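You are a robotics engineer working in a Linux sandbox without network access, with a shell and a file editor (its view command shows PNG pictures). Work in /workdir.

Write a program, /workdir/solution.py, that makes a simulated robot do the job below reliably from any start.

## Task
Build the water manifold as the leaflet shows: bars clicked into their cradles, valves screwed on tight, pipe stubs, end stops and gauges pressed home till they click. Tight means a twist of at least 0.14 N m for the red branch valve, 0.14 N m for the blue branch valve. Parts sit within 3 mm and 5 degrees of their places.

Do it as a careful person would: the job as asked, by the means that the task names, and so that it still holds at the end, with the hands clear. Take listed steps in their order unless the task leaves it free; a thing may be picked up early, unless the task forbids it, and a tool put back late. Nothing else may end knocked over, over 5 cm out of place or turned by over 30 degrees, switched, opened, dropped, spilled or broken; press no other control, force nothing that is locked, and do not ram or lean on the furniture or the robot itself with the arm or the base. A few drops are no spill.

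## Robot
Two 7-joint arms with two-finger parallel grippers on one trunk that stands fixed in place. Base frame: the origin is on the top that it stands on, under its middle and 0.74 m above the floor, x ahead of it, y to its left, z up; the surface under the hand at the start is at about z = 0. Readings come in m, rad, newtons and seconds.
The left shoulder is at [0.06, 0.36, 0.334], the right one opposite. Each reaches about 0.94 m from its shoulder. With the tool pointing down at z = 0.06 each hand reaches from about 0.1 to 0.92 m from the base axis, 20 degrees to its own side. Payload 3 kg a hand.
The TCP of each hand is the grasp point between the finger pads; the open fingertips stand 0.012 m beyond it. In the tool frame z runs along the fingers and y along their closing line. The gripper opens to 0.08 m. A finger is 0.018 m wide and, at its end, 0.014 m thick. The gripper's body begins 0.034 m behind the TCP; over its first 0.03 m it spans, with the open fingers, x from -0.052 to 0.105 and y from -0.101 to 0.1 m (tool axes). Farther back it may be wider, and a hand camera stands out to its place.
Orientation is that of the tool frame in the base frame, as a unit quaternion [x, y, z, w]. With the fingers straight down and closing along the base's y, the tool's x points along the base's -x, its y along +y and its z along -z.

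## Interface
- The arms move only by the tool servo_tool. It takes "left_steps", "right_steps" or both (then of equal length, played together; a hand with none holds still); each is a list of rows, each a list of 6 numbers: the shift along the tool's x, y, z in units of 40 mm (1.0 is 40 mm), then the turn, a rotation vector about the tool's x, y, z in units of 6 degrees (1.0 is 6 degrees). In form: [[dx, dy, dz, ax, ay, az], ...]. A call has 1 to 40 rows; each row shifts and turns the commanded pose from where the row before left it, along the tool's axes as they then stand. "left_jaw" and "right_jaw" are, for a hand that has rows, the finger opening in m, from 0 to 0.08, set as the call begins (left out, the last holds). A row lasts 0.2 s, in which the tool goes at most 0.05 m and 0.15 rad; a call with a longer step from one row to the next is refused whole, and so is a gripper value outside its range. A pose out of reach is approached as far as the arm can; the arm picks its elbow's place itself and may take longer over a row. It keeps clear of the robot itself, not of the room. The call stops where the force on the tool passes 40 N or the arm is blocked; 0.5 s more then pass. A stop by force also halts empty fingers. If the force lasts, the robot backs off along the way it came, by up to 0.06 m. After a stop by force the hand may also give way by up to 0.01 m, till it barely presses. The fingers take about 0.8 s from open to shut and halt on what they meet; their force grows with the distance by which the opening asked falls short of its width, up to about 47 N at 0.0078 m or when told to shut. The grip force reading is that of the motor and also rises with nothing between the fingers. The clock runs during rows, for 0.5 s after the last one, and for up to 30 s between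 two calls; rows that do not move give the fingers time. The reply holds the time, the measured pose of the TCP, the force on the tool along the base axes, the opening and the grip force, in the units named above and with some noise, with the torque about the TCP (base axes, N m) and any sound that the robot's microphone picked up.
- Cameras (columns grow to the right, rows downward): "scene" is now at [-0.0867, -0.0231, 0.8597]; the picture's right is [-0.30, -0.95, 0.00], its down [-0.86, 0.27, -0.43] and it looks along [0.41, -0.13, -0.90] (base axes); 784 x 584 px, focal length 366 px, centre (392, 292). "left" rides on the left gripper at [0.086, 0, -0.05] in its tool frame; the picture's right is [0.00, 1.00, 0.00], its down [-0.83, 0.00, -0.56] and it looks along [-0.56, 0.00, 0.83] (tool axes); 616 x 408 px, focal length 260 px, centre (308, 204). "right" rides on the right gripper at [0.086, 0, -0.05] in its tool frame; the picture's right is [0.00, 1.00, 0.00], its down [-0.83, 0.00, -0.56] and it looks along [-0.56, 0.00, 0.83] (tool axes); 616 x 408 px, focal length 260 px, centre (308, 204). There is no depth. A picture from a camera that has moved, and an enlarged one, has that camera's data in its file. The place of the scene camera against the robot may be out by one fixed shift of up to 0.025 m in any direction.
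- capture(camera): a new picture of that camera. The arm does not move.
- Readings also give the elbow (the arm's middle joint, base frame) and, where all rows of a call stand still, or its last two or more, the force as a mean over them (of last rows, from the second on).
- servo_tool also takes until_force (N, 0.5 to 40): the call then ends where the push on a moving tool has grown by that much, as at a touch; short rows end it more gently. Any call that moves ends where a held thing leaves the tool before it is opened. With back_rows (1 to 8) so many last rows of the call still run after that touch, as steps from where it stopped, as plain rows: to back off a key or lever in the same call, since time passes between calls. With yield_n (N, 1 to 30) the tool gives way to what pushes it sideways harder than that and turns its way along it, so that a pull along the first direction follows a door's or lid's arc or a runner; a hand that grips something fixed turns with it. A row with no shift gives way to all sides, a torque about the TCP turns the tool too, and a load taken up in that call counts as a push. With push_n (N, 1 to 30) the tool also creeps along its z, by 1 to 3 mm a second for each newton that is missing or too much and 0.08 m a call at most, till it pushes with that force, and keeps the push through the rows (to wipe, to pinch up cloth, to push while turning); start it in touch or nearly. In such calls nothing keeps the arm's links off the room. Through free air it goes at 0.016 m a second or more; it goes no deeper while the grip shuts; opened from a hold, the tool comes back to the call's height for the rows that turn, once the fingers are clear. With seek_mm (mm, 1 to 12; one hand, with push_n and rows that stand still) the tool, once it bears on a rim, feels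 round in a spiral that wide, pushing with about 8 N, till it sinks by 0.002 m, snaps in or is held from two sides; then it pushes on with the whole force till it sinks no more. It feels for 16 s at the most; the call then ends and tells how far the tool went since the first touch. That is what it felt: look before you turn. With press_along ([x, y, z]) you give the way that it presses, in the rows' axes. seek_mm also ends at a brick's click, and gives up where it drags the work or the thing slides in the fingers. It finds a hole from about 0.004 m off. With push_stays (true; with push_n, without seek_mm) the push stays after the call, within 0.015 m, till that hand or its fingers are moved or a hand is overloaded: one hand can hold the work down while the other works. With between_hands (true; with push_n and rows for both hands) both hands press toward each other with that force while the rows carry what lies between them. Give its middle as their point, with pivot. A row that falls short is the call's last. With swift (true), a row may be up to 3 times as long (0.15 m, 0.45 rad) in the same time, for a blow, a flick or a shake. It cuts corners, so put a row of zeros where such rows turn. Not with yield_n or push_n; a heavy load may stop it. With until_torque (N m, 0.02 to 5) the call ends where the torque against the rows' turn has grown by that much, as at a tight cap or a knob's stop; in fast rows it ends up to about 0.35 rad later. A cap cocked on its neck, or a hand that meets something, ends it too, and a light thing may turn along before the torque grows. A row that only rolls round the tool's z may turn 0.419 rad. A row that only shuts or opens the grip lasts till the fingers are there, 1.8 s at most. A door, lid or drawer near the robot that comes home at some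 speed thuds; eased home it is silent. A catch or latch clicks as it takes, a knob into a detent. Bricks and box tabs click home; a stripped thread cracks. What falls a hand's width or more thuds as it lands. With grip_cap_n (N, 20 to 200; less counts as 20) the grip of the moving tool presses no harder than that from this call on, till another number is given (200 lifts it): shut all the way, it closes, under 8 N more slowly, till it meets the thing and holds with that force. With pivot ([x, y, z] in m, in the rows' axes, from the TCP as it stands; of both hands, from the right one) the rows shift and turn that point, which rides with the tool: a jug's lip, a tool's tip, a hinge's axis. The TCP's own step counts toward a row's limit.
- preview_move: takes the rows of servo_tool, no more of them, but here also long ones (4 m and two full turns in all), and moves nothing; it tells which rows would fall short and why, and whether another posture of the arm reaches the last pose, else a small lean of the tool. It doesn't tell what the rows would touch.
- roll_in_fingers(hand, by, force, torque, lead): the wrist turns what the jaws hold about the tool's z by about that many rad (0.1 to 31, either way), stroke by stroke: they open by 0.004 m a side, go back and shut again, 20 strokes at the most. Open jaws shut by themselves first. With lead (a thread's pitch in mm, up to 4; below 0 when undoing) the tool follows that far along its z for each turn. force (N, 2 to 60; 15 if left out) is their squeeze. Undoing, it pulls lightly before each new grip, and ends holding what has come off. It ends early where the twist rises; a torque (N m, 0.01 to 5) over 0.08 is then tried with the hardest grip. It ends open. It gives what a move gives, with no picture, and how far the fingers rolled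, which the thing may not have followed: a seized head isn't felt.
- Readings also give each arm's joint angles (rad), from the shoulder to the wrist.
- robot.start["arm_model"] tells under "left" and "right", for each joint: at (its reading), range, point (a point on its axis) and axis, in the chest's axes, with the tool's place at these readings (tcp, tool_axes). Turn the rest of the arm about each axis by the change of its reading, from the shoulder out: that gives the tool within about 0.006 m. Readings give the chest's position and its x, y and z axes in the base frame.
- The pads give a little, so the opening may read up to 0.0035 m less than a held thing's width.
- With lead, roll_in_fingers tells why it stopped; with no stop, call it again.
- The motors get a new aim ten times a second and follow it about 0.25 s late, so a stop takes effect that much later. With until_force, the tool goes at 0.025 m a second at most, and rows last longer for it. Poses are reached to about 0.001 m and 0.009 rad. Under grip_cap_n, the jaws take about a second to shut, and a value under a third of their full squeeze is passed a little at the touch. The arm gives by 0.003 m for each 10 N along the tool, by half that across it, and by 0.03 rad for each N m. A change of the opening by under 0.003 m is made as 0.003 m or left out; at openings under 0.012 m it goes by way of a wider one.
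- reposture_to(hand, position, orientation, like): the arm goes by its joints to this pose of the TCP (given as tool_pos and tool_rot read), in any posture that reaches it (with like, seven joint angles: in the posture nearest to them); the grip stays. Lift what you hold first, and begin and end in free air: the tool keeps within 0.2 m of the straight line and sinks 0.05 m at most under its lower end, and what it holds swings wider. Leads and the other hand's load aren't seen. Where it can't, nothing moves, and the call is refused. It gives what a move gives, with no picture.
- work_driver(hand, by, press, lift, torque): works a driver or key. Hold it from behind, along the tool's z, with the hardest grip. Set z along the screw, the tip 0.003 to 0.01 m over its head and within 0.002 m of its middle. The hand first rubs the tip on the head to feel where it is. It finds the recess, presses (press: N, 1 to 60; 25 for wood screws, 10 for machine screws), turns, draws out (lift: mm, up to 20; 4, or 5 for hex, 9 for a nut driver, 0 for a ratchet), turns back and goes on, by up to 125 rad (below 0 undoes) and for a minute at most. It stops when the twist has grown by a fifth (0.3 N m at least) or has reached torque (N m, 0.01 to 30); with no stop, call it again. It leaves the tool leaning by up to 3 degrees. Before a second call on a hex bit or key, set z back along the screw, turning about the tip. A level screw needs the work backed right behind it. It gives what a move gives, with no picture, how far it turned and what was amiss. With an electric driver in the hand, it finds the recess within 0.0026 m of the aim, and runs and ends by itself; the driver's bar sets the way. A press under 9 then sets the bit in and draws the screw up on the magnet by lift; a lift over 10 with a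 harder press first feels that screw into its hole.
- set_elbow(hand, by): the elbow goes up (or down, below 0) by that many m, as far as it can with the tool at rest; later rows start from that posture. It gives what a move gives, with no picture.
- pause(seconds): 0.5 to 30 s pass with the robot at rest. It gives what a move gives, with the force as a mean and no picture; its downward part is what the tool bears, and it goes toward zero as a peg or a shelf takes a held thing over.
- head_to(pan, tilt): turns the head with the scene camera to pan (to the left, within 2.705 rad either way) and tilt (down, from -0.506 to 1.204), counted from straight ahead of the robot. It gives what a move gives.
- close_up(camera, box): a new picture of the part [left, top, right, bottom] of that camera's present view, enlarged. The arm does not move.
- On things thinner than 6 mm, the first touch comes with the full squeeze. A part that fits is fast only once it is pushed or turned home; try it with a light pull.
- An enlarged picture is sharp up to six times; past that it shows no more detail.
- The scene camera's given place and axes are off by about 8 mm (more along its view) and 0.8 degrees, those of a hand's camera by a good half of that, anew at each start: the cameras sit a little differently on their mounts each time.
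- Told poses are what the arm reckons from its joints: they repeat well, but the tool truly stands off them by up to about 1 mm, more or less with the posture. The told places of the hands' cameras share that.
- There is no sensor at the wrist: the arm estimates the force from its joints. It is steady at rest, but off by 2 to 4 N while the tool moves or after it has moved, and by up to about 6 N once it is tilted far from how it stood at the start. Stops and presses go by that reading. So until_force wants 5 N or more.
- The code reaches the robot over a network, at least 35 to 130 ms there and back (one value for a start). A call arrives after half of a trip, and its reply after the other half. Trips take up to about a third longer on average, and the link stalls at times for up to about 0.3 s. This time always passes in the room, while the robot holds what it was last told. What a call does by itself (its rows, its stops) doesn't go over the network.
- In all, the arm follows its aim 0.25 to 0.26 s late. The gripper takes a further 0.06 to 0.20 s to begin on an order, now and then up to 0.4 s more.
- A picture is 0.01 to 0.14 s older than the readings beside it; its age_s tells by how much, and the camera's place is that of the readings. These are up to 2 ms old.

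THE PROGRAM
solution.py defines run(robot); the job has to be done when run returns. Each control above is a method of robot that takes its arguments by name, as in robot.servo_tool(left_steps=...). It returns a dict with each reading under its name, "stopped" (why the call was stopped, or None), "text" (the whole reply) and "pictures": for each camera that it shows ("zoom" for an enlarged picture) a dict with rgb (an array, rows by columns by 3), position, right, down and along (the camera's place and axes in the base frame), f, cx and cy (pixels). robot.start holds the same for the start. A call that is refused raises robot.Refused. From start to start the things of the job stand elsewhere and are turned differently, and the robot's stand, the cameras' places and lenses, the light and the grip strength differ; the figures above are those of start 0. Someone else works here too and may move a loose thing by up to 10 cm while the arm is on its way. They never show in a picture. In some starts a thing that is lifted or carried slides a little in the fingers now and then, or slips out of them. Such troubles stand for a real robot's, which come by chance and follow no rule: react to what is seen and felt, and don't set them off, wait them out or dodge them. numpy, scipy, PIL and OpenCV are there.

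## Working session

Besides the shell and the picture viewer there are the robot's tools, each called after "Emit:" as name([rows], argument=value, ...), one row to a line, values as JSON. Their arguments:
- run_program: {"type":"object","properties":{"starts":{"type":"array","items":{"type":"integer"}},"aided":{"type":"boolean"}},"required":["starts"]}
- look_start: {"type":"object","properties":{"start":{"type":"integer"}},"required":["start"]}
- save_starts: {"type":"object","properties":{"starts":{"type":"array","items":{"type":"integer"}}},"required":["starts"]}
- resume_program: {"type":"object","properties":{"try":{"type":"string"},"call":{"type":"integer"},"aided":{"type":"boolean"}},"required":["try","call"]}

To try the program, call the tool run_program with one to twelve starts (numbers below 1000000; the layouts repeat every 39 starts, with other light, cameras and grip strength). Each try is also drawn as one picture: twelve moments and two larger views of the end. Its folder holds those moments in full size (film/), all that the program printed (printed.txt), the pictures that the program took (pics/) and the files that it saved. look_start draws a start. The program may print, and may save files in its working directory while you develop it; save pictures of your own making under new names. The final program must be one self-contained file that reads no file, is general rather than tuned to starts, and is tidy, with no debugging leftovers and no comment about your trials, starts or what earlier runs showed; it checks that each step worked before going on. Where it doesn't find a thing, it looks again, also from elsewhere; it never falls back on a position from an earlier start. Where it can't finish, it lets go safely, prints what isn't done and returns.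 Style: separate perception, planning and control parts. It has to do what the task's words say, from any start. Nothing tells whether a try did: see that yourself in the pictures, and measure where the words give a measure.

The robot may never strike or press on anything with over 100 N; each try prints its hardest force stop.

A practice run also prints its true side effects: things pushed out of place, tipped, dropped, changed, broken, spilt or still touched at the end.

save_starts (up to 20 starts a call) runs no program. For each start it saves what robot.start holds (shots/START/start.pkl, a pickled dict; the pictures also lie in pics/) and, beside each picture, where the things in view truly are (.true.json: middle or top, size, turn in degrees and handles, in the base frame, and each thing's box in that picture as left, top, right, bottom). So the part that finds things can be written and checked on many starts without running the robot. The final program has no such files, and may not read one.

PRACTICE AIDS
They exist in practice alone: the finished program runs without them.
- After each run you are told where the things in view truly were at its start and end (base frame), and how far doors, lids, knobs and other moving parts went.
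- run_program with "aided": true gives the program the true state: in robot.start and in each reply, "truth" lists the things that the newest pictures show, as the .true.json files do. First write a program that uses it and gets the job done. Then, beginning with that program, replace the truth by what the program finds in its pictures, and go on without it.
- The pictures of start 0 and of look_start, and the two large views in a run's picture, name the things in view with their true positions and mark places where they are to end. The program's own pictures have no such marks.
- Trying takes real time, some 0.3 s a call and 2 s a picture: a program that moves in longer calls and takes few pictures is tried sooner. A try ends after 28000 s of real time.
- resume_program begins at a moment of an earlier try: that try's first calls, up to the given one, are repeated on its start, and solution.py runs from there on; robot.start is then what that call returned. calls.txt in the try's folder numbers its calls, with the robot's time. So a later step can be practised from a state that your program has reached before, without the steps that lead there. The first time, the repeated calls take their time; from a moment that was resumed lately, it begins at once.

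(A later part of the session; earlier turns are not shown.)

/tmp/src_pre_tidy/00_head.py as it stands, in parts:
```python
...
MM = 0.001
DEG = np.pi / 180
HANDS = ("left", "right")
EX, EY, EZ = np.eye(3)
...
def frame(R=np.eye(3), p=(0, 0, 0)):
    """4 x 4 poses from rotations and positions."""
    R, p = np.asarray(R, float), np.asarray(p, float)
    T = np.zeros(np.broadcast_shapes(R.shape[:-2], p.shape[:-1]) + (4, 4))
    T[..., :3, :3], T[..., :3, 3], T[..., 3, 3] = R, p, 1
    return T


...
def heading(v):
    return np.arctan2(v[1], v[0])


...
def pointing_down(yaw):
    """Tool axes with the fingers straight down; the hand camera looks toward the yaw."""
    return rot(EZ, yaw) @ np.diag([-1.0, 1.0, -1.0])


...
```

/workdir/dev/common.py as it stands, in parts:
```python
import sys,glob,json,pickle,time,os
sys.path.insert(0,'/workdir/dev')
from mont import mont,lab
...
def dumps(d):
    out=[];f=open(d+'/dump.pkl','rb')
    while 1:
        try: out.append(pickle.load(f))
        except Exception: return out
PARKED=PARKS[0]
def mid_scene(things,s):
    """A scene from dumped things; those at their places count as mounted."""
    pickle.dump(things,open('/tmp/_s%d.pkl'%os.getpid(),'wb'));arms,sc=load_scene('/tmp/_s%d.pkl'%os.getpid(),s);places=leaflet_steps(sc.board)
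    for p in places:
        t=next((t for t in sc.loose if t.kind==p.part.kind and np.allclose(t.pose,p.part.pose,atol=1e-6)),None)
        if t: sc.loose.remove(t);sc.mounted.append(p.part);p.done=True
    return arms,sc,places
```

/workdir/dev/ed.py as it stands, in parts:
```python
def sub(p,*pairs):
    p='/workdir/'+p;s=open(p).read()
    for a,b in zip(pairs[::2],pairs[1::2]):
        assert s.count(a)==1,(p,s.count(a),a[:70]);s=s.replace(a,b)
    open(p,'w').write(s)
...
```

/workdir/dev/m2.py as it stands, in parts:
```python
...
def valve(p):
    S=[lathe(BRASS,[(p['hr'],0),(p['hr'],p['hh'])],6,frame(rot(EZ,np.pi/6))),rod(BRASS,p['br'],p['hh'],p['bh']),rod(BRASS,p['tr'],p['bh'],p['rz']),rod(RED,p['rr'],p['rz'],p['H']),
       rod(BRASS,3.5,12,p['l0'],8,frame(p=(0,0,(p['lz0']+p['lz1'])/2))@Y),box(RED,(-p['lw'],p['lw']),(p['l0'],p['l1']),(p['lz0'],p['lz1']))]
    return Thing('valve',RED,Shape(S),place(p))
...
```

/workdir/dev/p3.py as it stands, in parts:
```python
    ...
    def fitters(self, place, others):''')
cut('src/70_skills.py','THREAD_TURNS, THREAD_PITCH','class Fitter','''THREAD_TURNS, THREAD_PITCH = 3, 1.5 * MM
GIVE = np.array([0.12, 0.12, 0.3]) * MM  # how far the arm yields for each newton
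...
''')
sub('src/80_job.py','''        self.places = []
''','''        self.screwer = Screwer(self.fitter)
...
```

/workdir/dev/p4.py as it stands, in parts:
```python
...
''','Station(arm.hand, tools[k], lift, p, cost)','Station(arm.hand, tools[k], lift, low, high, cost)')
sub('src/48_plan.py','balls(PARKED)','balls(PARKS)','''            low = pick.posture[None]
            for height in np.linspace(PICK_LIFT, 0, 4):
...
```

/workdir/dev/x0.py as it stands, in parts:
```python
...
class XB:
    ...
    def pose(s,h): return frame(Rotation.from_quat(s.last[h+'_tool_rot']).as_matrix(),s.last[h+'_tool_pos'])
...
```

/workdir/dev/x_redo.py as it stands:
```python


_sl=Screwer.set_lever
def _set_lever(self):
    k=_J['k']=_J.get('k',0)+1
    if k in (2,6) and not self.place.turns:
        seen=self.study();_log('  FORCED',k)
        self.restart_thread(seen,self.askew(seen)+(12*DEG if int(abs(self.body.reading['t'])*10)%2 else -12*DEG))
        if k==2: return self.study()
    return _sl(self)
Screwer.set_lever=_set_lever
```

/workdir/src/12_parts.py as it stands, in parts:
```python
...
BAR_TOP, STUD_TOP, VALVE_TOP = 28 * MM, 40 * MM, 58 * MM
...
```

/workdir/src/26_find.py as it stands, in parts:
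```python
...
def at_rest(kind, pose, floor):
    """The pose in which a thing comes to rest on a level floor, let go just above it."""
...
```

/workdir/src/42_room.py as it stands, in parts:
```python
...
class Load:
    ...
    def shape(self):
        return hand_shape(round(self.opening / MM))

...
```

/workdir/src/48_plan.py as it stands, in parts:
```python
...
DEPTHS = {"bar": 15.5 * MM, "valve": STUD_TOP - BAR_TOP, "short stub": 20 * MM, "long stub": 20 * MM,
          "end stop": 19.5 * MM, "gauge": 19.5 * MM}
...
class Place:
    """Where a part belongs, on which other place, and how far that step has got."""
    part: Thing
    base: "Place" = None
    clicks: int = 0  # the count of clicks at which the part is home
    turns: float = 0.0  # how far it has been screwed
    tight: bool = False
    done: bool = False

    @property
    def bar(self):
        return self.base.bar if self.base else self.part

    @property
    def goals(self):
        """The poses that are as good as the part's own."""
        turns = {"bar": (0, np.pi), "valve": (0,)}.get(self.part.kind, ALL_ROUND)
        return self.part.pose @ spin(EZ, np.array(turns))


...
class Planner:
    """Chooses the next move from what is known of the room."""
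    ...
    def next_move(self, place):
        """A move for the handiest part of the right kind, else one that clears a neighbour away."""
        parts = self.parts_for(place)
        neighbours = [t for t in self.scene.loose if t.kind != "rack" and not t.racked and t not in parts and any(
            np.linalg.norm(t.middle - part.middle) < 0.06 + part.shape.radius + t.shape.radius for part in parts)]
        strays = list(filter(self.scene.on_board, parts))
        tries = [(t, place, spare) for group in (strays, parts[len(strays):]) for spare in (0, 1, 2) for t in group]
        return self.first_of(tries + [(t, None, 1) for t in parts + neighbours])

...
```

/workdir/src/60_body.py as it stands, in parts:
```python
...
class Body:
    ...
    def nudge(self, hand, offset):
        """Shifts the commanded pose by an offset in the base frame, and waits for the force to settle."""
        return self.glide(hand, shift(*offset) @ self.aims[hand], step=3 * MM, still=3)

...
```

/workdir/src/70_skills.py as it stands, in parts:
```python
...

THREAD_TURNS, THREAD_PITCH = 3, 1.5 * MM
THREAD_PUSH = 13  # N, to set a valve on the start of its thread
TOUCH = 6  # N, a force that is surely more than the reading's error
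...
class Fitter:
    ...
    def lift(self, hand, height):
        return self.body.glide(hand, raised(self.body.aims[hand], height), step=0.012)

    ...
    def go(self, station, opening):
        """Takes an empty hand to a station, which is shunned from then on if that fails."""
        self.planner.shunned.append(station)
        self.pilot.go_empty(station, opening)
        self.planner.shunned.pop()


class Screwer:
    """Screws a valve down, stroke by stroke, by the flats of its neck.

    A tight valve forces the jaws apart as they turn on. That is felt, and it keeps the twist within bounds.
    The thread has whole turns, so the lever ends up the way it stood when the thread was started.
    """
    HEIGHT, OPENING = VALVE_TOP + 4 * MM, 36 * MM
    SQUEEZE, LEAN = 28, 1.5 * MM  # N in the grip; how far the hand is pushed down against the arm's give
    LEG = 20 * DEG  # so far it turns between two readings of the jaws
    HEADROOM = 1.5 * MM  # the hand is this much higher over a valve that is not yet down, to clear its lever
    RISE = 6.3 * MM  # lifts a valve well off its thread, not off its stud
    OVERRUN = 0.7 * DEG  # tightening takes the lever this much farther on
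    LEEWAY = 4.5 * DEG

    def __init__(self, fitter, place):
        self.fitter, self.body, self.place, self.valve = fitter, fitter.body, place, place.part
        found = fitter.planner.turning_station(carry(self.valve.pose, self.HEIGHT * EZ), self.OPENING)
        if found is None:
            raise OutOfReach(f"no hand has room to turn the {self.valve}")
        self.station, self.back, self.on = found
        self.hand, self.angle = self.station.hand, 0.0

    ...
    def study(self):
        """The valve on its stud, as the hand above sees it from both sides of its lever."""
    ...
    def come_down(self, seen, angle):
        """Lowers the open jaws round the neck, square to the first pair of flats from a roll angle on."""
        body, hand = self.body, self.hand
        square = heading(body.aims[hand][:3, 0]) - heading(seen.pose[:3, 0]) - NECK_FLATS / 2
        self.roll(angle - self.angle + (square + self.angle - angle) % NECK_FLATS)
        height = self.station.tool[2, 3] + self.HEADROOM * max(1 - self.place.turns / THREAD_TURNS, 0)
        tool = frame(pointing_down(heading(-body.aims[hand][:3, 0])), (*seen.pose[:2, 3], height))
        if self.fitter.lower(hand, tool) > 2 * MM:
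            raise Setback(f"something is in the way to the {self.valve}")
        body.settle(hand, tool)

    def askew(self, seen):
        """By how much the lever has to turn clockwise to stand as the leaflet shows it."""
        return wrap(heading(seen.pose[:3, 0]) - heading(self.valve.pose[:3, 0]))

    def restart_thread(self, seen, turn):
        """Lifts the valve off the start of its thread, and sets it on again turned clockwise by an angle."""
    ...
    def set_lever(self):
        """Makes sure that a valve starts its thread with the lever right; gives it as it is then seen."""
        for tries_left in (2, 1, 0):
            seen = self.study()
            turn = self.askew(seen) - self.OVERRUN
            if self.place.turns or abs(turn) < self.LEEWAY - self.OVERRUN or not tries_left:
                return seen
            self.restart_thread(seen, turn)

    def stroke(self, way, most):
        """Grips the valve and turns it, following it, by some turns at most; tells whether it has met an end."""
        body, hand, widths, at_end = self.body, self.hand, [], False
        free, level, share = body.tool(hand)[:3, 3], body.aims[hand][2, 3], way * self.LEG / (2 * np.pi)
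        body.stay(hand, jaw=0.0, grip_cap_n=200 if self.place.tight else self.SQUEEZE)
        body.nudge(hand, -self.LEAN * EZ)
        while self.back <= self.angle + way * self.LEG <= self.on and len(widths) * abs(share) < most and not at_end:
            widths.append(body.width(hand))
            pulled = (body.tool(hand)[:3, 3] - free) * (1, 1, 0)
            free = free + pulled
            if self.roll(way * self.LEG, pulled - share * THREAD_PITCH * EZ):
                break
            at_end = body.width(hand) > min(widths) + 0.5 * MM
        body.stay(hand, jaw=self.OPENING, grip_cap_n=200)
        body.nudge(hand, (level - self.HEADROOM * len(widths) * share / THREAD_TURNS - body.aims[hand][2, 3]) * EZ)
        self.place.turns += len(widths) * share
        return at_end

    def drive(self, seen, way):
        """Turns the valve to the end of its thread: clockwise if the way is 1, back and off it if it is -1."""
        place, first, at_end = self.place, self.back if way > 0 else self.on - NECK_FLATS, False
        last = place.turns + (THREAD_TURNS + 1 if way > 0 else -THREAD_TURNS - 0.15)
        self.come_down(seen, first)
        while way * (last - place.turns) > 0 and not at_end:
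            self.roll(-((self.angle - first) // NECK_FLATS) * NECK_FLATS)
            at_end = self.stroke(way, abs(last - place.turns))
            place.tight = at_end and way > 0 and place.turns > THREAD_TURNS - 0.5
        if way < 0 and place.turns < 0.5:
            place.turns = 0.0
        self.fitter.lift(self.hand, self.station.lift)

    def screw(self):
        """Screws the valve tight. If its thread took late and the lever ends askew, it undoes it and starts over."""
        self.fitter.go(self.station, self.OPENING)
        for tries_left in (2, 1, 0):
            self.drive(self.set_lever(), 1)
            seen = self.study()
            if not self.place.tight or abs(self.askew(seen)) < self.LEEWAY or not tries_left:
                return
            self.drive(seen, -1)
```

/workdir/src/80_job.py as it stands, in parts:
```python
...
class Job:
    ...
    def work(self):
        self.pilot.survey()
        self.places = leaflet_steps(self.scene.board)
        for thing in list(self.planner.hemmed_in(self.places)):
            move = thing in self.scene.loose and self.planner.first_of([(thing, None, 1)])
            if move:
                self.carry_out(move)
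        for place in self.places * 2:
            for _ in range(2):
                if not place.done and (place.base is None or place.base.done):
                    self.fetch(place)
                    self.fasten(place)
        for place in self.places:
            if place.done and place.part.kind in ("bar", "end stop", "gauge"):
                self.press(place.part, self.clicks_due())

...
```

```bash
cd /workdir && sed -n 95,260p src/26_find.py; grep -n "def at_rest" -A22 src/*.py; cat dev/t_plan.py
```

```text
        colours = list({c for kind in kinds for c in shape_of(*kind).colours if c < GREY})
        found, tried = [], set()
        for _ in range(5):
            for low, high, areas in [b for b in self.blobs(colours) if (*b[0], *b[1]) not in tried]:
                matches = [match for kind, colour in kinds if could_be(kind, colour, areas)
                           for match in self.matches(kind, colour, rest_poses(kind), low, high)]
                matches.sort(key=lambda match: -match[0])
                if not matches:
                    tried.add((*low, *high))
                    continue
                rivals = []
                for gain, thing, rest in matches[:4]:
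                    if (high - low).max() * self.CELL > 2 * thing.shape.radius + 0.04:
                        cell = ((thing.middle[:2] - self.origin) / self.CELL).astype(int)
                        closer = self.matches(thing.kind, thing.colour, [rest], cell - 8, cell + 8)
                        thing = closer[0][1] if closer else thing
                    rivals += [thing] * int(gain > 0.55 * matches[0][0])
                found.append(rivals)
                self.blank(rivals[0])
        return found


def could_be(kind, colour, areas):
    """Whether a patch holds enough of the colours that a kind of thing must show (mm2)."""
    needs = {"board": {WOOD: 15000}, "rack": {WOOD: 2000}, "bar": {BRASS: 2000, colour: 300},
             "valve": {BRASS: 250, colour: 50}, "end stop": {BRASS: 200}, "gauge": {}}.get(kind, {colour: 400})
    if kind == "gauge" and areas[WHITE] < 300 * MM ** 2:
        needs = {BRASS: 200}
    return all(areas[c] > a * MM ** 2 for c, a in needs.items())


def overlap(a, b):
    """Whether two things would take up the same room; a stub may stand in a rack."""
    if np.linalg.norm(a.middle - b.middle) > a.shape.radius + b.shape.radius:
        return False
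    if "rack" in (a.kind, b.kind) and (a.racked or b.racked):
        return False
    points = np.r_[a.shape.points, a.shape.cores]
    return b.shape.distance(carry(inverse(b.pose) @ a.pose, points)).min() < -4.5 * MM


def merit(thing, views, others, least):
    """How much of the pictures a thing explains; 0 unless one of them bears it out this well."""
    ratings = [agreement(thing, [view], others) for view in views]
    if thing.kind == "valve" and thing.axis[2] > 0.9:  # its tall flanks mirror the bench
        least *= 0.6
    if max(score * (shown > 0.3) for score, _, shown in ratings) < least:
        return 0.0
    if min(score * (shown > 0.7) for score, _, shown in ratings) < -0.5:
        return 0.0
    odd = thing.axis[2] < -0.5 or (thing.kind in ROUND and thing.axis[2] < 0.9)
    rolled = thing.kind == "valve" and abs(thing.pose[2, 0]) > 0.3
    gains = [(score - 0.2) * size / ((view.eye - thing.middle) ** 2).sum()
             for view, (score, size, _) in zip(views, ratings)]
    return (0.8 if odd else 0.9 if rolled else 1.0) * sum(gains)


def choose(rated, known):
    """The best of some rated things that have room beside each other and the known ones."""
    found = []
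    for gain, thing in sorted(rated, key=lambda r: -r[0]):
        if gain > 0 and not any(overlap(thing, o) for o in known + found):
            found.append(thing)
    return found


class Glimpse:
    """The part of a view round an end stop, in cells of a millimetre."""
    # What brass, any other colour but the bench's, and dark brass count in a cell, and what the cell costs, where it
    # should show: the ring, brass that mirrors the lit room, the bore, brass that mirrors the bench, and nothing.
    WORTH = np.array([(-0.3, 1.6, 0, -0.5), (2.1, 0.7, -1.2, -1), (1, 0.7, 1.5, -1.2), (1.5, 0.7, 0.8, -1),
                      (-0.5, 0, 0, 0)], np.float32)
    SLACK = 4

    def __init__(self, view, middle, others):
        across, axes = np.arange(-25, 26) * MM, turn_onto(EZ, middle - view.eye)[:3, :2]
        points = middle + np.stack(np.meshgrid(across, across), -1) @ axes.T
        pixels = view.project(points).astype(np.float32)
        share = view.sample(pixels)
        level = cv2.remap(view.rgb[..., 0].astype(np.float32), pixels, None, cv2.INTER_LINEAR)
        brass = share[..., BRASS]
        depth, owner, _, colour = (a.reshape(brass.shape) for a in view.trace(pixels.reshape(-1, 2), others))
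        bright = np.percentile(level[brass >= min(brass.max(), 0.8)], 80) + 1
        coloured = np.where(owner < 0, 1 - brass - share[..., BENCH], 0.25 * (1 - brass))
        self.cells = np.stack([brass, coloured, brass * soft((0.62 - level / bright) / 0.2), 1 + 0 * brass], -1)
        self.cells[(depth < np.linalg.norm(middle - view.eye)) | (colour == BRASS) | ~view.shows(points)] = 0
        self.eye, self.rays = view.eye, view.rays(pixels[self.SLACK:-self.SLACK, self.SLACK:-self.SLACK])

    def likelihood(self, pose):
        """How well an end stop near a pose explains the cells."""
        shape = shape_of("end stop", BRASS)
        eye, rays = carry(inverse(pose), self.eye), self.rays.reshape(-1, 3) @ pose[:3, :3]
        depths = shape.hit(eye, rays)
        on = np.isfinite(depths.min(1))
        rays, depths, part = rays[on], depths[on], np.full(len(on), 4)
        planes, points = shape.planes[depths.argmin(1)], eye + rays * depths.min(1)[:, None]
        faces = ((planes[..., :3] * points[:, None]).sum(-1) + planes[..., 3]).argmax(1)
        normals = planes[np.arange(len(rays)), faces, :3]
        mirrors_room = (rays - 2 * (normals * rays).sum(1)[:, None] * normals) @ pose[2, :3] > 0
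        part[on] = np.where(depths.argmin(1) % 2, np.where(mirrors_room, 1, 3), depths.argmin(1))
        worth = self.WORTH[part].reshape(*self.rays.shape[:2], 4)
        return cv2.matchTemplate(self.cells.astype(np.float32), worth, cv2.TM_CCORR).max()


def check_end_stop(stop, views, others, is_new):
    """Finds out which way up an end stop is, which its outline hardly tells; gives whether it looks like one at all."""
    clear = [view for view in views if view.true_to_colour(stop) and agreement(stop, [view], others)[2] > 0.6]
    clear = sorted(clear, key=lambda view: -unit(view.eye - stop.middle)[2])[:3]
    if not clear:
        return True
    glimpses = [Glimpse(view, stop.middle, without(others, stop)) for view in clear]
    place = shift(*stop.middle[:2], stop.points[:, 2].min())

    def rating(pose):
        favour = 10 * (pose[2, 2] > 0.9) + (3 if is_new else 25) * (pose is stop.pose)
        return np.mean([glimpse.likelihood(pose) for glimpse in glimpses]) + favour
    poses = [stop.pose] + [place @ spin(EZ, yaw) @ rest.pose for rest in rest_poses("end stop") for yaw in rest.yaws]
    score, best = max(((rating(pose), pose) for pose in poses), key=lambda r: r[0])
    if best is not stop.pose:
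        stop.pose = best
        fit_on_bench(stop, clear, others)
    return score > 200 or not is_new


def check_bar(bar, views, others):
    """Finds out which way up a bar is; only its studs tell, where they stand out from its body."""
    body, stud = Shape(bar.shape.solids[:-3]), Shape(bar.shape.solids[-2:-1])
    beside = without(others, bar) + [Thing(bar.kind, bar.colour, bar.pose, body)]

    def gain(pose):
        studs = [Thing(bar.kind, bar.colour, pose @ shift(k * STUD_PITCH), stud) for k in (-1, 0, 1)]
        return sum((score - 0.1) * size for score, size, _ in (agreement(s, views, beside) for s in studs))
    rolled = bar.pose @ spin(EX, np.array([1, 2, 3]) * np.pi / 2, BAR_TOP / 2 * EZ)
    best = max(rolled[rolled[:, 2, 2] > -0.5], key=gain)
    if gain(best) > gain(bar.pose) + 30 * MM ** 2:
        bar.pose = best
        fit_on_bench(bar, views, others)


def discover(views, kinds, known, area, former=()):
    """The things of some kinds (with their colours) beside the known ones; former ones may stay."""
    rated = []
    for thing in former:
        fit_on_bench(thing, views, known + list(former))
        rated.append((TRUST.get(thing.kind, 1.08) * merit(thing, views, known + list(former), 0.25), thing))
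    for view in views:
        guesses = Sheet(view, area, known).guesses(kinds)
        for thing in itertools.chain(*guesses):
            others = known + [rivals[0] for rivals in guesses if not overlap(rivals[0], thing)]
            support = fit_on_bench(thing, [view], others)
            least = 0.5 if thing.kind == "gauge" and thing.axis[2] > -0.9 else 0.25
            if support > least and within(thing.middle, area, 0.01):
                rated.append((merit(thing, views, others, 0.55), thing))
    found = choose(rated, known)
    found = [t for k, t in enumerate(found) if t in former or merit(t, views, known + found[:k], 0.4) > 0]
    for bar in [t for t in found if t.kind == "bar"]:
        check_bar(bar, views, known + found)
    return [t for t in found if t.kind != "end stop" or check_end_stop(t, views, known + found, t not in former)]


def find_board(view, known):
    """The board in a view, told from other wood by its cradles; None if it isn't there."""
    for board in discover([view], [("board", WOOD)], known, ((0.05, -0.6), (0.6, 0.6))):
        score, _, shown = agreement(Thing("board", WOOD, board.pose, Shape(board.shape.solids[1:])), [view], known)
        if score > 0.5 and shown > 0.45:
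            return board
src/26_find.py:285:def at_rest(kind, pose, floor):
src/26_find.py-286-    """The pose in which a thing comes to rest on a level floor, let go just above it."""
src/26_find.py-287-    def tilt(rest):
src/26_find.py-288-        up = rest.pose[2, :3]
src/26_find.py-289-        if kind in ROUND:
src/26_find.py-290-            return abs(np.arccos(up[2]) - np.arccos(pose[2, 2].clip(-1, 1)))
src/26_find.py-291-        return np.arccos(np.clip(up @ pose[2, :3], -1, 1))
src/26_find.py-292-    shape, rest = shape_of(kind, RED), min(rest_poses(kind), key=tilt)
src/26_find.py-293-    middle = carry(pose, shape.middle)
src/26_find.py-294-    along = np.argmin(np.abs(rest.pose[2, :3])) if abs(rest.pose[2, 2]) > 0.9 else 2
src/26_find.py-295-    yaw = heading(pose[:3, along]) - heading(rest.pose[:3, along])
src/26_find.py-296-    return shift(*middle[:2], floor) @ spin(EZ, yaw) @ rest.pose
src/26_find.py-297-
src/26_find.py-298-
src/26_find.py-299-def holes_of(rack):
src/26_find.py-300-    return [rack.pose @ shift(x, 0, RACK_FLOOR) for x in RACK_HOLES]
src/26_find.py-301-
src/26_find.py-302-
src/26_find.py-303-def stub_in(hole, things):
src/26_find.py-304-    return next((t for t in things if t.racked and np.linalg.norm(t.pose[:3, 3] - hole[:3, 3]) < 25 * MM), None)
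src/26_find.py-305-
src/26_find.py-306-
src/26_find.py-307-def fit_lean(stub, hole, views, others):
from common import *
def scene_of(s):
    fs=sorted(glob.glob('/workdir/runs/03[3-9]_start%d/scene.pkl'%s)+glob.glob('/workdir/runs/0[4-9]?_start%d/scene.pkl'%s))
    return load_scene(fs[-1] if fs else '/workdir/v/scene%d.pkl'%s,s)
def dry(arms,sc,only=None):
    post={h:PARKED for h in HANDS};P=Planner(arms,sc,post.get);out=[]
    places=leaflet_steps(sc.board)
    for t in list(P.hemmed_in(places)):
        m=P.first_of([(t,None,1)]);out.append('HEM %s %s'%(t,m and round(m.cost)))
        if m: m.thing.pose=m.target
    for place in places:
        if only and place.part.kind not in only: continue
        for k in range(6):
            t0=time.time();m=P.next_move(place);dt=time.time()-t0
            if m is None: out.append('FAIL '+str(place.part));sc.mounted.append(place.part);break
            if m.cost>12 or dt>8 or m.way=='slide' or m.grasp.slack<.012 or os.environ.get('V'):
              out.append('%s%s%s %d>%d c%.0f%s'%(m.pick.hand[0].upper(),{RED:'r',BLUE:'b'}.get(m.thing.colour,''),m.thing.kind[:2],round(lean_of(m.pick.tool)/DEG)*np.sign(m.pick.tool[2,0]),round(lean_of(m.drop.tool)/DEG)*np.sign(m.drop.tool[2,0]),m.cost,' t%.0f'%dt if dt>8 else '')+{'mount':'','carry':'~','slide':' SLIDE'}[m.way]+' CRAMP'*(m.grasp.slack<.012))
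            post[m.pick.hand]=m.drop.posture;post[other(m.pick.hand)]=PARKED
            if m.way=='mount': sc.loose.remove(m.thing);sc.mounted.append(place.part);break
            m.thing.pose=at_rest(m.thing.kind,m.target,BOARD_TOP*sc.on_board(Thing(m.thing.kind,m.thing.colour,m.target)))
        else: out.append('LOOP '+str(place.part));sc.mounted.append(place.part)
        if place.part.kind=='valve':
            r=P.turning_station(carry(place.part.pose,Screwer.HEIGHT*EZ),Screwer.OPENING)
            if r is None or r[2]-r[1]<2.2: out.append('TURN %s %s'%(place.part.middle[:2],r and (r[0].hand,round((r[2]-r[1])/DEG))))
        elif not P.pressing_station(place.part): out.append('NOPRESS %s'%place.part)
    return out
if __name__=='__main__':
  for s in map(int,sys.argv[1:]):
    t0=time.time();out=dry(*scene_of(s),only=os.environ.get('ONLY','').split(',') if 'ONLY' in os.environ else None);print(s,round(time.time()-t0),' | '.join(out),flush=True)
```

```bash
cd /workdir && grep -n "def rest_poses" -A36 src/*.py | cut -d- -f3- ; sed -n 305,377p src/26_find.py; cat src/62_pilot.py
```

```text
src/12_parts.py:109:def rest_poses(kind):
    def resting(turn, turns=2 * np.pi, step=15 * DEG):
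        shape = shape_of(kind, RED)
        x, y, _ = carry(turn, shape.middle)
        return Rest(shift(-x, -y, -carry(turn, shape.corners)[:, 2].min()) @ turn, np.arange(0, turns - 1e-6, step))
    upright, over = np.eye(4), spin(EX, np.pi)
    if kind == "bar":
        return [resting(upright, np.pi, 4 * DEG), resting(spin(EX, np.pi / 2), step=4 * DEG)]
    if kind == "valve":
        return [resting(upright, step=30 * DEG), resting(over, step=30 * DEG)] + [
            resting(ON_SIDE @ spin(EZ, roll * DEG)) for roll in (90, -90, 150, -150, 60, -60)]
    if kind in LENGTHS:
        return [resting(ON_SIDE, np.pi, 8 * DEG), resting(upright, DEG)]
    if kind in ("end stop", "gauge"):
        tilt = spin(EY, -19 * DEG if kind == "gauge" else 0)
        return [resting(upright, DEG), resting(over, DEG), resting(tilt @ ON_SIDE, step=20 * DEG)]
    return [resting(upright, np.pi, 5 * DEG) if kind == "rack" else resting(upright, step=6 * DEG)]


@dataclass(eq=False)
class Thing:
    """Something in the room, with its pose in the base frame."""
    kind: str
    colour: int
    pose: np.ndarray
    shape: Shape = None

    def __post_init__(self):
        self.shape = self.shape or shape_of(self.kind, self.colour)

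    def __str__(self):
        return {RED: "red ", BLUE: "blue "}.get(self.colour, "") + self.kind

    @property
    def middle(self):
        return carry(self.pose, self.shape.middle)



def fit_lean(stub, hole, views, others):
    """Fits a stub that leans in a rack's hole."""
    pivot = carry(hole, (RACK_TOP - RACK_FLOOR) / 2 * EZ)
    stub.pose = shift(*pivot) @ turn_onto(EZ, stub.axis) @ shift(*-pivot) @ hole
    fit(stub, views, others, frame(p=pivot), (0, 0, 0, 0.08, 0.08, 0))


def find_leaning(kind, colour, views, known):
    """A stub that has fallen back into a rack, and leans there; None if there is none."""
    rated = []
    for hole in [hole for rack in known if rack.kind == "rack" for hole in holes_of(rack) if not stub_in(hole, known)]:
        rivals = [Thing(kind, colour, hole @ spin(flat(way), lean * DEG, (RACK_TOP - RACK_FLOOR) / 2 * EZ))
                  for lean in (4, 8, 12) for way in ALL_ROUND]
        stub = max(rivals, key=lambda rival: agreement(rival, views, known)[0])
        fit_lean(stub, hole, views, known)
        rated.append((merit(stub, views, known, 0.4), stub))
    return next(iter(choose(rated, known)), None)


def stubs_in(rack, views, known, former):
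    """The stubs in a rack's holes, new ones taken for short; former ones stay unless the pictures deny them."""
    views, found = [view for view in views if view.true_to_colour(rack)], []
    for hole in holes_of(rack):
        same = stub_in(hole, former)
        others = known + without(former, same)
        if same:
            if same.axis[2] < np.cos(2 * DEG) and views:
                fit_lean(same, hole, views, others)
            else:
                same.pose = hole
            score, _, shown = agreement(Thing("short stub", same.colour, same.pose), views, others)
            if score > -0.3 or shown < 0.4:
                found.append(same)
                continue
        rivals = [Thing("short stub", colour, hole) for colour in ROWS if views]
        found += choose([(merit(stub, views, others, 0.4), stub) for stub in rivals], known)
    return found


def told_by_length(stubs, colour, views, known):
    """The racked stubs of one colour, the long one being that whose upper end the pictures bear out best."""
    def gain(stub):
        usable = [view for view in views if view.true_to_colour(stub)]
        score, size, _ = agreement(Thing("long stub", colour, stub.pose, upper_end), usable, known + short)
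        return (score - 0.5) * size + 150 * MM ** 2 * (stub.kind == "long stub")
    upper_end = Shape([rod(colour, 8, *np.array(list(LENGTHS.values())) / MM)], 3 * MM)
    short = [Thing("short stub", stub.colour, stub.pose) for stub in stubs]
    stubs = [stub for stub in stubs if stub.colour == colour]
    left, tallest = PARTS - Counter((t.kind, t.colour) for t in known), max(stubs, key=gain, default=None)
    has_long = stubs and left["long stub", colour] and (gain(tallest) > 0 or len(stubs) > left["short stub", colour])
    kinds = ["long stub" if has_long and stub is tallest else "short stub" for stub in stubs]
    return [stub if stub.kind == kind else Thing(kind, colour, stub.pose) for stub, kind in zip(stubs, kinds)]


def find_leaflet(views, board):
    """The leaflet behind the board: the pose in which its card's rim parts pale from coloured."""
    corners = shape_of("leaflet", WHITE).solids[0].corners[[0, 2, 3, 1]]
    share = np.linspace(0.02, 0.98, 16)[:, None, None]
    rim = corners + share * (np.roll(corners, -1, 0) - corners)
    inward = unit(np.roll(corners, -2, 0) - np.roll(corners, -1, 0))
    best = np.array([board.pose[0, 3] + 0.24, board.pose[1, 3], 0.0])
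    for step, counts in ((0.016, (9, 13, 8)), (0.006, (3, 3, 3)), (0.003, (3, 3, 3))):
        tries = best + step * np.array(list(itertools.product(*(range(-n, n + 1) for n in counts)))) * (1, 1, 3)
        poses = frame(rot(EZ, tries[:, 2]), tries * (1, 1, 0))
        inner, outer = (carry(poses, (rim + side * step * inward).reshape(-1, 3)) for side in (1, -1))
        score = np.zeros(len(tries))
        for view in views:
            pale = [view.sample(view.project(p)) @ np.array([0, 0, 0, 0, 0, 1, 0.7]) for p in (inner, outer)]
            score += ((pale[0] - pale[1]) * (view.shows(inner) & view.shows(outer))).sum(1)
        best = tries[score.argmax()]
    return Thing("leaflet", WHITE, poses[score.argmax()]) if score.max() > 8 else None


# ======================================================================================
# Control: getting about and looking round
# ======================================================================================

class Pilot:
    """Takes the hands to places along free ways, one at a time, and looks from there."""

    def __init__(self, body):
        self.body = body
        self.scene = Scene([arm.foot for arm in body.arms.values()])
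        self.cameras = {h: Camera(body.reading["pictures"][h], body.tool(h)) for h in HANDS}

    def room(self, hand, other_postures=None):
        arms, scene = self.body.arms, self.scene
        postures = self.body.posture(other(hand))[None] if other_postures is None else other_postures
        return Room(arms[hand], scene.things + scene.unseen, arms[other(hand)].balls(postures), scene.bench)

    def move(self, hand, posture, tool=None, load=None):
        load = load or Load(self.body.width(hand))
        route = Router(self.room(hand), load, self.body.posture(hand), posture).route()
        if route is None:
            raise OutOfReach(f"the {hand} arm has no free way")
        self.body.travel(hand, route, tool)

    def park(self, hand, posture=PARKS[0]):
        if np.abs(self.body.posture(hand) - posture).max() > 0.2:
            self.move(hand, posture)

    def make_room(self, station, load):
        """Parks the other arm in the nearest posture that leaves room at a station."""
        def room_left(park):
            free = self.room(station.hand, park[None]).link_clearance(np.array([station.low, station.posture]), load)
            return min(free.min(), 10 * MM)
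        idle = other(station.hand)
        parks = sorted(PARKS, key=lambda park: np.abs(park - self.body.posture(idle)).max())
        self.park(idle, max(parks, key=room_left))

    def go(self, station, load):
        self.make_room(station, load)
        self.move(station.hand, station.posture, station.hover, load)
        if station.lift and not self.body.reaches(station.hand, station.tool):
            raise OutOfReach(f"the {station.hand} hand can't get down there")

    def go_empty(self, station, opening):
        """Takes an empty hand to a station. Its fingers open only there, where they are known to have room."""
        body, hand = self.body, station.hand
        body.set_jaws(hand, min(opening, body.width(hand)))
        self.go(station, Load(body.width(hand)))
        body.set_jaws(hand, opening)

    def shot(self, hand, picture):
        own = self.body.balls(hand)[:len(ARM_BALLS)]
        return Shot(picture, self.body.tool(hand), self.body.width(hand), np.r_[own, self.body.balls(other(hand))])

    def reach(self, hand, tools):
        """Takes a hand to the handiest of some tool poses and opens it wide, if it can get to one."""
        station = cheapest(stations(self.room(hand, PARKS), tools, Load(WIDE_OPEN), 0.0, self.body.posture(hand)))
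        if station is None:
            return False
        try:
            self.go_empty(station, WIDE_OPEN)
        except Setback:
            return False
        self.body.rest()
        return True

    def shoot_over(self, hand, places, height=0.45):
        """Pictures straight down from above those of the places that the hand gets to."""
        return [self.shot(hand, self.body.fine_picture(hand)) for x, y in places
                if self.reach(hand, self.cameras[hand].overhead((x, y, height), ALL_ROUND))]

    def seek_board(self):
        """Looks down on the middle of the bench till the board is seen."""
        for hand, x, y in (("left", 0.33, 0.0), ("left", 0.3, 0.2), ("right", 0.3, -0.2), ("right", 0.4, 0.0)):
            camera = self.cameras[hand]
            for shot in self.shoot_over(hand, [(x, y)], 0.5):
                camera.cast = colour_cast([camera.view(shot)], (0.3, 0.0))
                board = find_board(camera.view(shot), self.scene.fixed)
                if board:
                    return board
        raise Setback("the board is nowhere to be seen")

    def sweep(self, hand, offset=(0, 0)):
        """Pictures of one hand's half of the bench."""
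        side, y = self.body.arms[hand].side, self.scene.board.middle[1]
        places = [(0.2, y + side * 0.12), (0.42, y + side * 0.12), (0.52, y + side * 0.42), (0.27, y + side * 0.45)]
        return self.shoot_over(hand, np.add(places + [(0.08, side * 0.62)] * int(side * y > -0.15), offset))

    def circle(self, hand):
        """Pictures of the board from all sides."""
        above = self.scene.board.middle + 0.15 * EZ
        return [self.shot(hand, self.body.picture(hand)) for yaw in ALL_ROUND[3::6]
                if self.reach(hand, frame(pointing_down(yaw + np.array([0, -20, 20]) * DEG), above))]

    def survey(self):
        """Finds the board, learns how the cameras sit, and finds all that is on the bench."""
        scene, wide, board_poses = self.scene, [], []
        scene.set_board(self.seek_board())
        for hand, camera in self.cameras.items():
            far, near = self.sweep(hand), self.circle(hand)
            wide += camera.calibrate(far, near, scene.board) if far else []
            board_poses.append(scene.board.pose)
        scene.board.pose = between(*board_poses, 2)[0]
        leaflet = find_leaflet(wide, scene.board)
        scene.fixed += [leaflet] if leaflet else []
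        scene.update(wide)
        scene.unseen = [] if leaflet else scene.unseen[1:]

    def look(self, hand, close=False):
        """What a hand's camera shows now; `close` adds an enlarged view of what is before the fingers."""
        self.body.rest()
        pictures = [self.body.picture(hand)]
        if close:
            h, w = pictures[0]["rgb"].shape[:2]
            pictures.append(self.body.picture(hand, (0.25 * w, 0.35 * h, 0.75 * w, 0.85 * h)))
        return [self.cameras[hand].view(self.shot(hand, picture)) for picture in pictures]

    def views_over(self, place):
        """Views down on a place from one side after the other, by whichever hand gets there."""
        hands = sorted(HANDS, key=lambda h: abs(np.linalg.norm(self.body.arms[h].foot - place) - 0.4))
        offsets = ((0, 0), (0.04, 0.11), (0.04, -0.11), (0.13, 0), (-0.1, 0), (0.2, 0))
        for hand, offset in itertools.product(hands, offsets):
            yield from map(self.cameras[hand].view, self.shoot_over(hand, [place[:2] + offset], 0.38))

    def look_over(self, place):
        """Looks down on the things round a place from three sides."""
        views = list(itertools.islice(self.views_over(place), 3))
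        self.scene.update(views, place, 0.22)
        self.scene.add_strays(views, place, 0.25)

    def look_everywhere(self, offset):
        """Looks the whole bench over for what is missing."""
        views = [camera.view(shot) for hand, camera in self.cameras.items() for shot in self.sweep(hand, offset)]
        self.scene.update(views)
        self.scene.add_strays(views)
```

```bash
cd /workdir && cp -r src /tmp/src_044 && cat > /tmp/e1.py <<'E'
import sys;sys.path.insert(0,'/workdir/dev')
from ed import sub
sub('src/70_skills.py',
'THREAD_TURNS, THREAD_PITCH = 3, 1.5 * MM\n','THREAD_TURNS = 3\n',
'HEIGHT, OPENING = VALVE_TOP + 4 * MM, 36 * MM','HEIGHT, OPENING = VALVE_TOP + 6.5 * MM, 36 * MM  # there the jaws clear the lever of a valve not yet down',
'    HEADROOM = 1.5 * MM  # the hand is this much higher over a valve that is not yet down, to clear its lever\n','',
'''    OVERRUN = 0.7 * DEG  # tightening takes the lever this much farther on
    LEEWAY = 4.5 * DEG
''','''    START_LEEWAY, END_LEEWAY = 2.5 * DEG, 4.3 * DEG  # so far askew the lever may stand
''',
'''        height = self.station.tool[2, 3] + self.HEADROOM * max(1 - self.place.turns / THREAD_TURNS, 0)
        tool = frame(pointing_down(heading(-body.aims[hand][:3, 0])), (*seen.pose[:2, 3], height))
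''','''        tool = frame(pointing_down(heading(-body.aims[hand][:3, 0])), (*seen.pose[:2, 3], self.station.tool[2, 3]))
''',
'''            turn = self.askew(seen) - self.OVERRUN
            if self.place.turns or abs(turn) < self.LEEWAY - self.OVERRUN or not tries_left:
                return seen
            self.restart_thread(seen, turn)
''','''            if self.place.turns or abs(self.askew(seen)) < self.START_LEEWAY or not tries_left:
                return seen
            self.restart_thread(seen, self.askew(seen))
''',
'''        free, level, share = body.tool(hand)[:3, 3], body.aims[hand][2, 3], way * self.LEG / (2 * np.pi)
''','''        free, share = body.tool(hand)[:3, 3], way * self.LEG / (2 * np.pi)
''',
'pulled - share * THREAD_PITCH * EZ','pulled',
'''        body.nudge(hand, (level - self.HEADROOM * len(widths) * share / THREAD_TURNS - body.aims[hand][2, 3]) * EZ)
''','''        body.nudge(hand, self.LEAN * EZ)
''',
'''        """Turns the valve to the end of its thread: clockwise if the way is 1, back and off it if it is -1."""
''','''        """Turns the valve clockwise if the way is 1, back and off its thread if it is -1; tells if it met an end."""
''',
'last = place.turns + (THREAD_TURNS + 1 if way > 0 else -THREAD_TURNS - 0.15)','last = place.turns + way * (THREAD_TURNS + 1)',
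'''            place.tight = at_end and way > 0 and place.turns > THREAD_TURNS - 0.5
        if way < 0 and place.turns < 0.5:
            place.turns = 0.0
        self.fitter.lift(self.hand, self.station.lift)
''','''            place.tight = False
        if way < 0 and place.turns < 0.5:
            place.turns = 0.0
        self.fitter.lift(self.hand, self.station.lift)
        return at_end
''',
'''        self.fitter.go(self.station, self.OPENING)
        for tries_left in (2, 1, 0):
            self.drive(self.set_lever(), 1)
            seen = self.study()
            if not self.place.tight or abs(self.askew(seen)) < self.LEEWAY or not tries_left:
''','''        place = self.place
        self.fitter.go(self.station, self.OPENING)
        for tries_left in (2, 1, 0):
            at_end = self.drive(self.set_lever(), 1)
            seen = self.study()
            is_down = place.turns > THREAD_TURNS - 0.5 or seen.pose[2, 3] - self.valve.pose[2, 3] < 2 * MM
            place.tight = at_end and is_down
            if not place.tight or abs(self.askew(seen)) < self.END_LEEWAY or not tries_left:
''')
sub('src/48_plan.py',
'''        neighbours = [t for t in self.scene.loose if t.kind != "rack" and not t.racked and t not in parts and any(
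            np.linalg.norm(t.middle - part.middle) < 0.06 + part.shape.radius + t.shape.radius for part in parts)]
''','''
        def space(thing):
            gaps = [np.linalg.norm(thing.middle - part.middle) - part.shape.radius for part in parts]
            return min(gaps, default=np.inf) - thing.shape.radius
        neighbours = [t for t in self.scene.loose if t.kind != "rack" and t not in parts and space(t) < 0.06]
        neighbours.sort(key=lambda t: (t.racked, space(t)))
''')
sub('src/80_job.py',
'''        for place in self.places * 2:
''','''        twice_over = [place for kind in DEPTHS for place in self.places * 2 if place.part.kind == kind]
        for place in twice_over + self.places:
''')
E
python3 /tmp/e1.py && python3 dev/lint.py; grep -n "THREAD_PITCH\|OVERRUN\|LEEWAY" src/*.py dev/trace.py dev/x_redo.py
cat > dev/t_hem61.py <<'E'
from t_plan import *
D=[d for d in dumps('/workdir/runs/044_start61') if d[0]=='stray' and d[1]==1583][0]
arms,sc,places=mid_scene(D[3],61)
print([(str(t),(t.middle*1e3).round()) for t in sc.loose])
post={h:PARKED for h in HANDS};P=Planner(arms,sc,post.get)
place=next(p for p in places if not p.done)
for k in range(8):
    t0=time.time();m=P.next_move(place)
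    if not m: print('none');break
    print(round(time.time()-t0),m.hand,m.way,m.thing,(m.thing.middle*1e3).round(),(m.target[:3,3]*1e3).round(),m.target[2,2].round(2),round(m.cost,1))
    if m.way=='mount': break
    m.thing.pose=at_rest(m.thing.kind,m.target,0)
E
timeout 500 python3 dev/t_hem61.py; grep -a -h "valve 0.00" -B1 runs/044_start*/log.txt | grep -a -A1 "drove 1" | grep -a valve | sed 's/.*\[\(.*\)\] \[.*/\1/' | awk -F, '{print $3}' | sort -n | awk '{a[NR]=$1} END{print NR,a[1],a[int(NR*.5)],a[int(NR*.9)],a[int(NR*.97)],a[NR]}'
```

```text
src/70_skills.py:296:    START_LEEWAY, END_LEEWAY = 2.5 * DEG, 4.3 * DEG  # so far askew the lever may stand
src/70_skills.py:362:            if self.place.turns or abs(self.askew(seen)) < self.START_LEEWAY or not tries_left:
src/70_skills.py:407:            if not place.tight or abs(self.askew(seen)) < self.END_LEEWAY or not tries_left:
[('gauge', array([ 442., -207.,   20.])), ('gauge', array([ 578., -636.,   20.])), ('end stop', array([ 444., -553.,   13.])), ('end stop', array([ 453., -614.,   13.])), ('rack', array([ 379., -590.,   12.])), ('end stop', array([586.,  37.,  13.])), ('rack', array([425.,  57.,  12.])), ('red short stub', array([425.,  -3.,  40.])), ('red short stub', array([425.,  57.,  40.])), ('red long stub', array([424., 117.,  55.])), ('blue long stub', array([ 386., -649.,   55.])), ('blue short stub', array([ 379., -590.,   40.])), ('blue short stub', array([ 372., -530.,   40.])), ('red valve', array([378.,  97.,  17.])), ('end stop', array([497.,  46.,  13.]))]
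5 left carry red long stub [424. 117.  55.] [560. 215.   0.] 1.0 3.5
5 left carry red short stub [425.  57.  40.] [220.  35.   0.] 1.0 3.6
5 right carry red short stub [425.  -3.  40.] [ 180. -725.    0.] 1.0 3.8
10 right carry red valve [378.  97.  17.] [278. 106.  14.] 0.0 10.7
5 right carry red valve [280. 135.  17.] [178. 152.   0.] 1.0 5.8
1 right mount red valve [180. 155.  29.] [ 268. -170.   48.] 1.0 6.4
149 -0.8 0.5 1.3 1.4 1.7
```

```bash
cd /workdir && sed -n 284,410p src/70_skills.py && bash dev/mkt.sh dev/x_redo.py && python3 -c "
import importlib.util as u,os
os.chdir('/tmp');s=u.spec_from_file_location('s','/workdir/solution.py');m=u.module_from_spec(s);s.loader.exec_module(m);print('ok')" && timeout 400 python3 dev/t_plan.py 3 17
```

```text
class Screwer:
    """Screws a valve down, stroke by stroke, by the flats of its neck.

    A tight valve forces the jaws apart as they turn on. That is felt, and it keeps the twist within bounds.
    The thread has whole turns, so the lever ends up the way it stood when the thread was started.
    """
    HEIGHT, OPENING = VALVE_TOP + 6.5 * MM, 36 * MM  # there the jaws clear the lever of a valve not yet down
    SQUEEZE, LEAN = 28, 1.5 * MM  # N in the grip; how far the hand is pushed down against the arm's give
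    LEG = 20 * DEG  # so far it turns between two readings of the jaws
    RISE = 6.3 * MM  # lifts a valve well off its thread, not off its stud
    START_LEEWAY, END_LEEWAY = 2.5 * DEG, 4.3 * DEG  # so far askew the lever may stand

    def __init__(self, fitter, place):
        self.fitter, self.body, self.place, self.valve = fitter, fitter.body, place, place.part
        found = fitter.planner.turning_station(carry(self.valve.pose, self.HEIGHT * EZ), self.OPENING)
        if found is None:
            raise OutOfReach(f"no hand has room to turn the {self.valve}")
        self.station, self.back, self.on = found
        self.hand, self.angle = self.station.hand, 0.0

    def roll(self, angle, offset=None):
        self.angle += angle
        return self.body.roll(self.hand, angle, offset)

    def study(self):
        """The valve on its stud, as the hand above sees it from both sides of its lever."""
        views, rated, valve = [], [], self.valve
        middle, aside = (self.back + self.on) / 2, np.array([35, -35]) * DEG
        facing = middle + wrap(heading(self.station.tool[:3, 0]) - heading(valve.pose[:3, 0]) - middle)
        for angle in np.clip(facing, self.back + aside[0], self.on - aside[0]) + aside:
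            self.roll(angle - self.angle)
            views += self.fitter.pilot.look(self.hand, close=True)[1:]
        others = without(self.fitter.scene.things, valve)
        for yaw in ALL_ROUND[::2]:
            seen = Thing(valve.kind, valve.colour, valve.pose @ shift(z=2 * MM) @ spin(EZ, yaw))
            rated.append((agreement(seen, views, others)[0], seen))
        seen = max(rated, key=lambda r: r[0])[1]
        fit(seen, views, others, seen.pose, (1 * MM, 1 * MM, 3 * MM, 0, 0, 0.3))
        if agreement(seen, views, others)[0] < 0.15 and not self.place.turns:
            raise Astray(valve)
        return seen

    def come_down(self, seen, angle):
        """Lowers the open jaws round the neck, square to the first pair of flats from a roll angle on."""
        body, hand = self.body, self.hand
        square = heading(body.aims[hand][:3, 0]) - heading(seen.pose[:3, 0]) - NECK_FLATS / 2
        self.roll(angle - self.angle + (square + self.angle - angle) % NECK_FLATS)
        tool = frame(pointing_down(heading(-body.aims[hand][:3, 0])), (*seen.pose[:2, 3], self.station.tool[2, 3]))
        if self.fitter.lower(hand, tool) > 2 * MM:
            raise Setback(f"something is in the way to the {self.valve}")
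        body.settle(hand, tool)

    def askew(self, seen):
        """By how much the lever has to turn clockwise to stand as the leaflet shows it."""
        return wrap(heading(seen.pose[:3, 0]) - heading(self.valve.pose[:3, 0]))

    def restart_thread(self, seen, turn):
        """Lifts the valve off the start of its thread, and sets it on again turned clockwise by an angle."""
        body, hand = self.body, self.hand
        self.come_down(seen, min(self.back + max(-turn, 0), self.on - NECK_FLATS))
        free = body.tool(hand)[:3, 3]
        body.stay(hand, jaw=0.0, grip_cap_n=self.SQUEEZE)
        gripped = body.tool(hand)[:3, 3]
        body.nudge(hand, (*(gripped - free)[:2], gripped[2] + self.RISE - body.aims[hand][2, 3]))
        self.roll(np.clip(self.angle + turn, self.back, self.on) - self.angle, np.zeros(3))
        body.nudge(hand, (2.5 * MM - self.RISE) * EZ)
        zero = body.force(hand)
        for push in (THREAD_PUSH, WEIGHTS["valve"] + 4):
            self.fitter.bear(hand, zero, push)
        body.stay(hand, jaw=self.OPENING, grip_cap_n=200)
        self.fitter.lift(hand, self.station.lift)

    def set_lever(self):
        """Makes sure that a valve starts its thread with the lever right; gives it as it is then seen."""
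        for tries_left in (2, 1, 0):
            seen = self.study()
            if self.place.turns or abs(self.askew(seen)) < self.START_LEEWAY or not tries_left:
                return seen
            self.restart_thread(seen, self.askew(seen))

    def stroke(self, way, most):
        """Grips the valve and turns it, following it, by some turns at most; tells whether it has met an end."""
        body, hand, widths, at_end = self.body, self.hand, [], False
        free, share = body.tool(hand)[:3, 3], way * self.LEG / (2 * np.pi)
        body.stay(hand, jaw=0.0, grip_cap_n=200 if self.place.tight else self.SQUEEZE)
        body.nudge(hand, -self.LEAN * EZ)
        while self.back <= self.angle + way * self.LEG <= self.on and len(widths) * abs(share) < most and not at_end:
            widths.append(body.width(hand))
            pulled = (body.tool(hand)[:3, 3] - free) * (1, 1, 0)
            free = free + pulled
            if self.roll(way * self.LEG, pulled):
                break
            at_end = body.width(hand) > min(widths) + 0.5 * MM
        body.stay(hand, jaw=self.OPENING, grip_cap_n=200)
        body.nudge(hand, self.LEAN * EZ)
        self.place.turns += len(widths) * share
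        return at_end

    def drive(self, seen, way):
        """Turns the valve clockwise if the way is 1, back and off its thread if it is -1; tells if it met an end."""
        place, first, at_end = self.place, self.back if way > 0 else self.on - NECK_FLATS, False
        last = place.turns + way * (THREAD_TURNS + 1)
        self.come_down(seen, first)
        while way * (last - place.turns) > 0 and not at_end:
            self.roll(-((self.angle - first) // NECK_FLATS) * NECK_FLATS)
            at_end = self.stroke(way, abs(last - place.turns))
            place.tight = False
        if way < 0 and place.turns < 0.5:
            place.turns = 0.0
        self.fitter.lift(self.hand, self.station.lift)
        return at_end

    def screw(self):
        """Screws the valve tight. If its thread took late and the lever ends askew, it undoes it and starts over."""
        place = self.place
        self.fitter.go(self.station, self.OPENING)
        for tries_left in (2, 1, 0):
            at_end = self.drive(self.set_lever(), 1)
            seen = self.study()
            is_down = place.turns > THREAD_TURNS - 0.5 or seen.pose[2, 3] - self.valve.pose[2, 3] < 2 * MM
            place.tight = at_end and is_down
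            if not place.tight or abs(self.askew(seen)) < self.END_LEEWAY or not tries_left:
                return
            self.drive(seen, -1)
Traceback (most recent call last):
  File "<string>", line 3, in <module>
    os.chdir('/tmp');s=u.spec_from_file_location('s','/workdir/solution.py');m=u.module_from_spec(s);s.loader.exec_module(m);print('ok')
                                                                                                     ~~~~~~~~~~~~~~~~~~~~^^^
  File "<frozen importlib._bootstrap_external>", line 1023, in exec_module
  File "<frozen importlib._bootstrap>", line 488, in _call_with_frames_removed
  File "/workdir/solution.py", line 1738, in <module>
    @dataclass(eq=False)
     ~~~~~~~~~^^^^^^^^^^
    return _process_class(cls, init, repr, eq, order, unsafe_hash,
                          frozen, match_args, kw_only, slots,
                          weakref_slot)
    and _is_type(type, cls, dataclasses, dataclasses.KW_ONLY,
        ~~~~~~~~^^^^^^^^^^^^^^^^^^^^^^^^^^^^^^^^^^^^^^^^^^^^^
                 _is_kw_only))):
                 ^^^^^^^^^^^^
    ns = sys.modules.get(cls.__module__).__dict__
         ^^^^^^^^^^^^^^^^^^^^^^^^^^^^^^^^^^^^^^^^
AttributeError: 'NoneType' object has no attribute '__dict__'. Did you mean: '__dir__'?
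```

```bash
cd /workdir && grep -n ': "[A-Z][a-z]*"' src/*.py; python3 - <<'E'
import sys;sys.path.insert(0,'/workdir/dev')
from ed import sub
sub('src/48_plan.py','    base: "Place" = None\n','    base: object = None  # the place under it; a bar has none\n')
E
bash dev/mkt.sh dev/x_redo.py && python3 -c "
import importlib.util as u,os
os.chdir('/tmp');s=u.spec_from_file_location('s','/workdir/solution.py');m=u.module_from_spec(s);s.loader.exec_module(m);print('ok')" && timeout 400 python3 dev/t_plan.py 3 17
```

```text
src/48_plan.py:20:    base: "Place" = None
ok
3 91 Lrva -30>60 c13~ | Lrva 0>0 c5 t10~ | Ren 15>15 c13
17 71 
```

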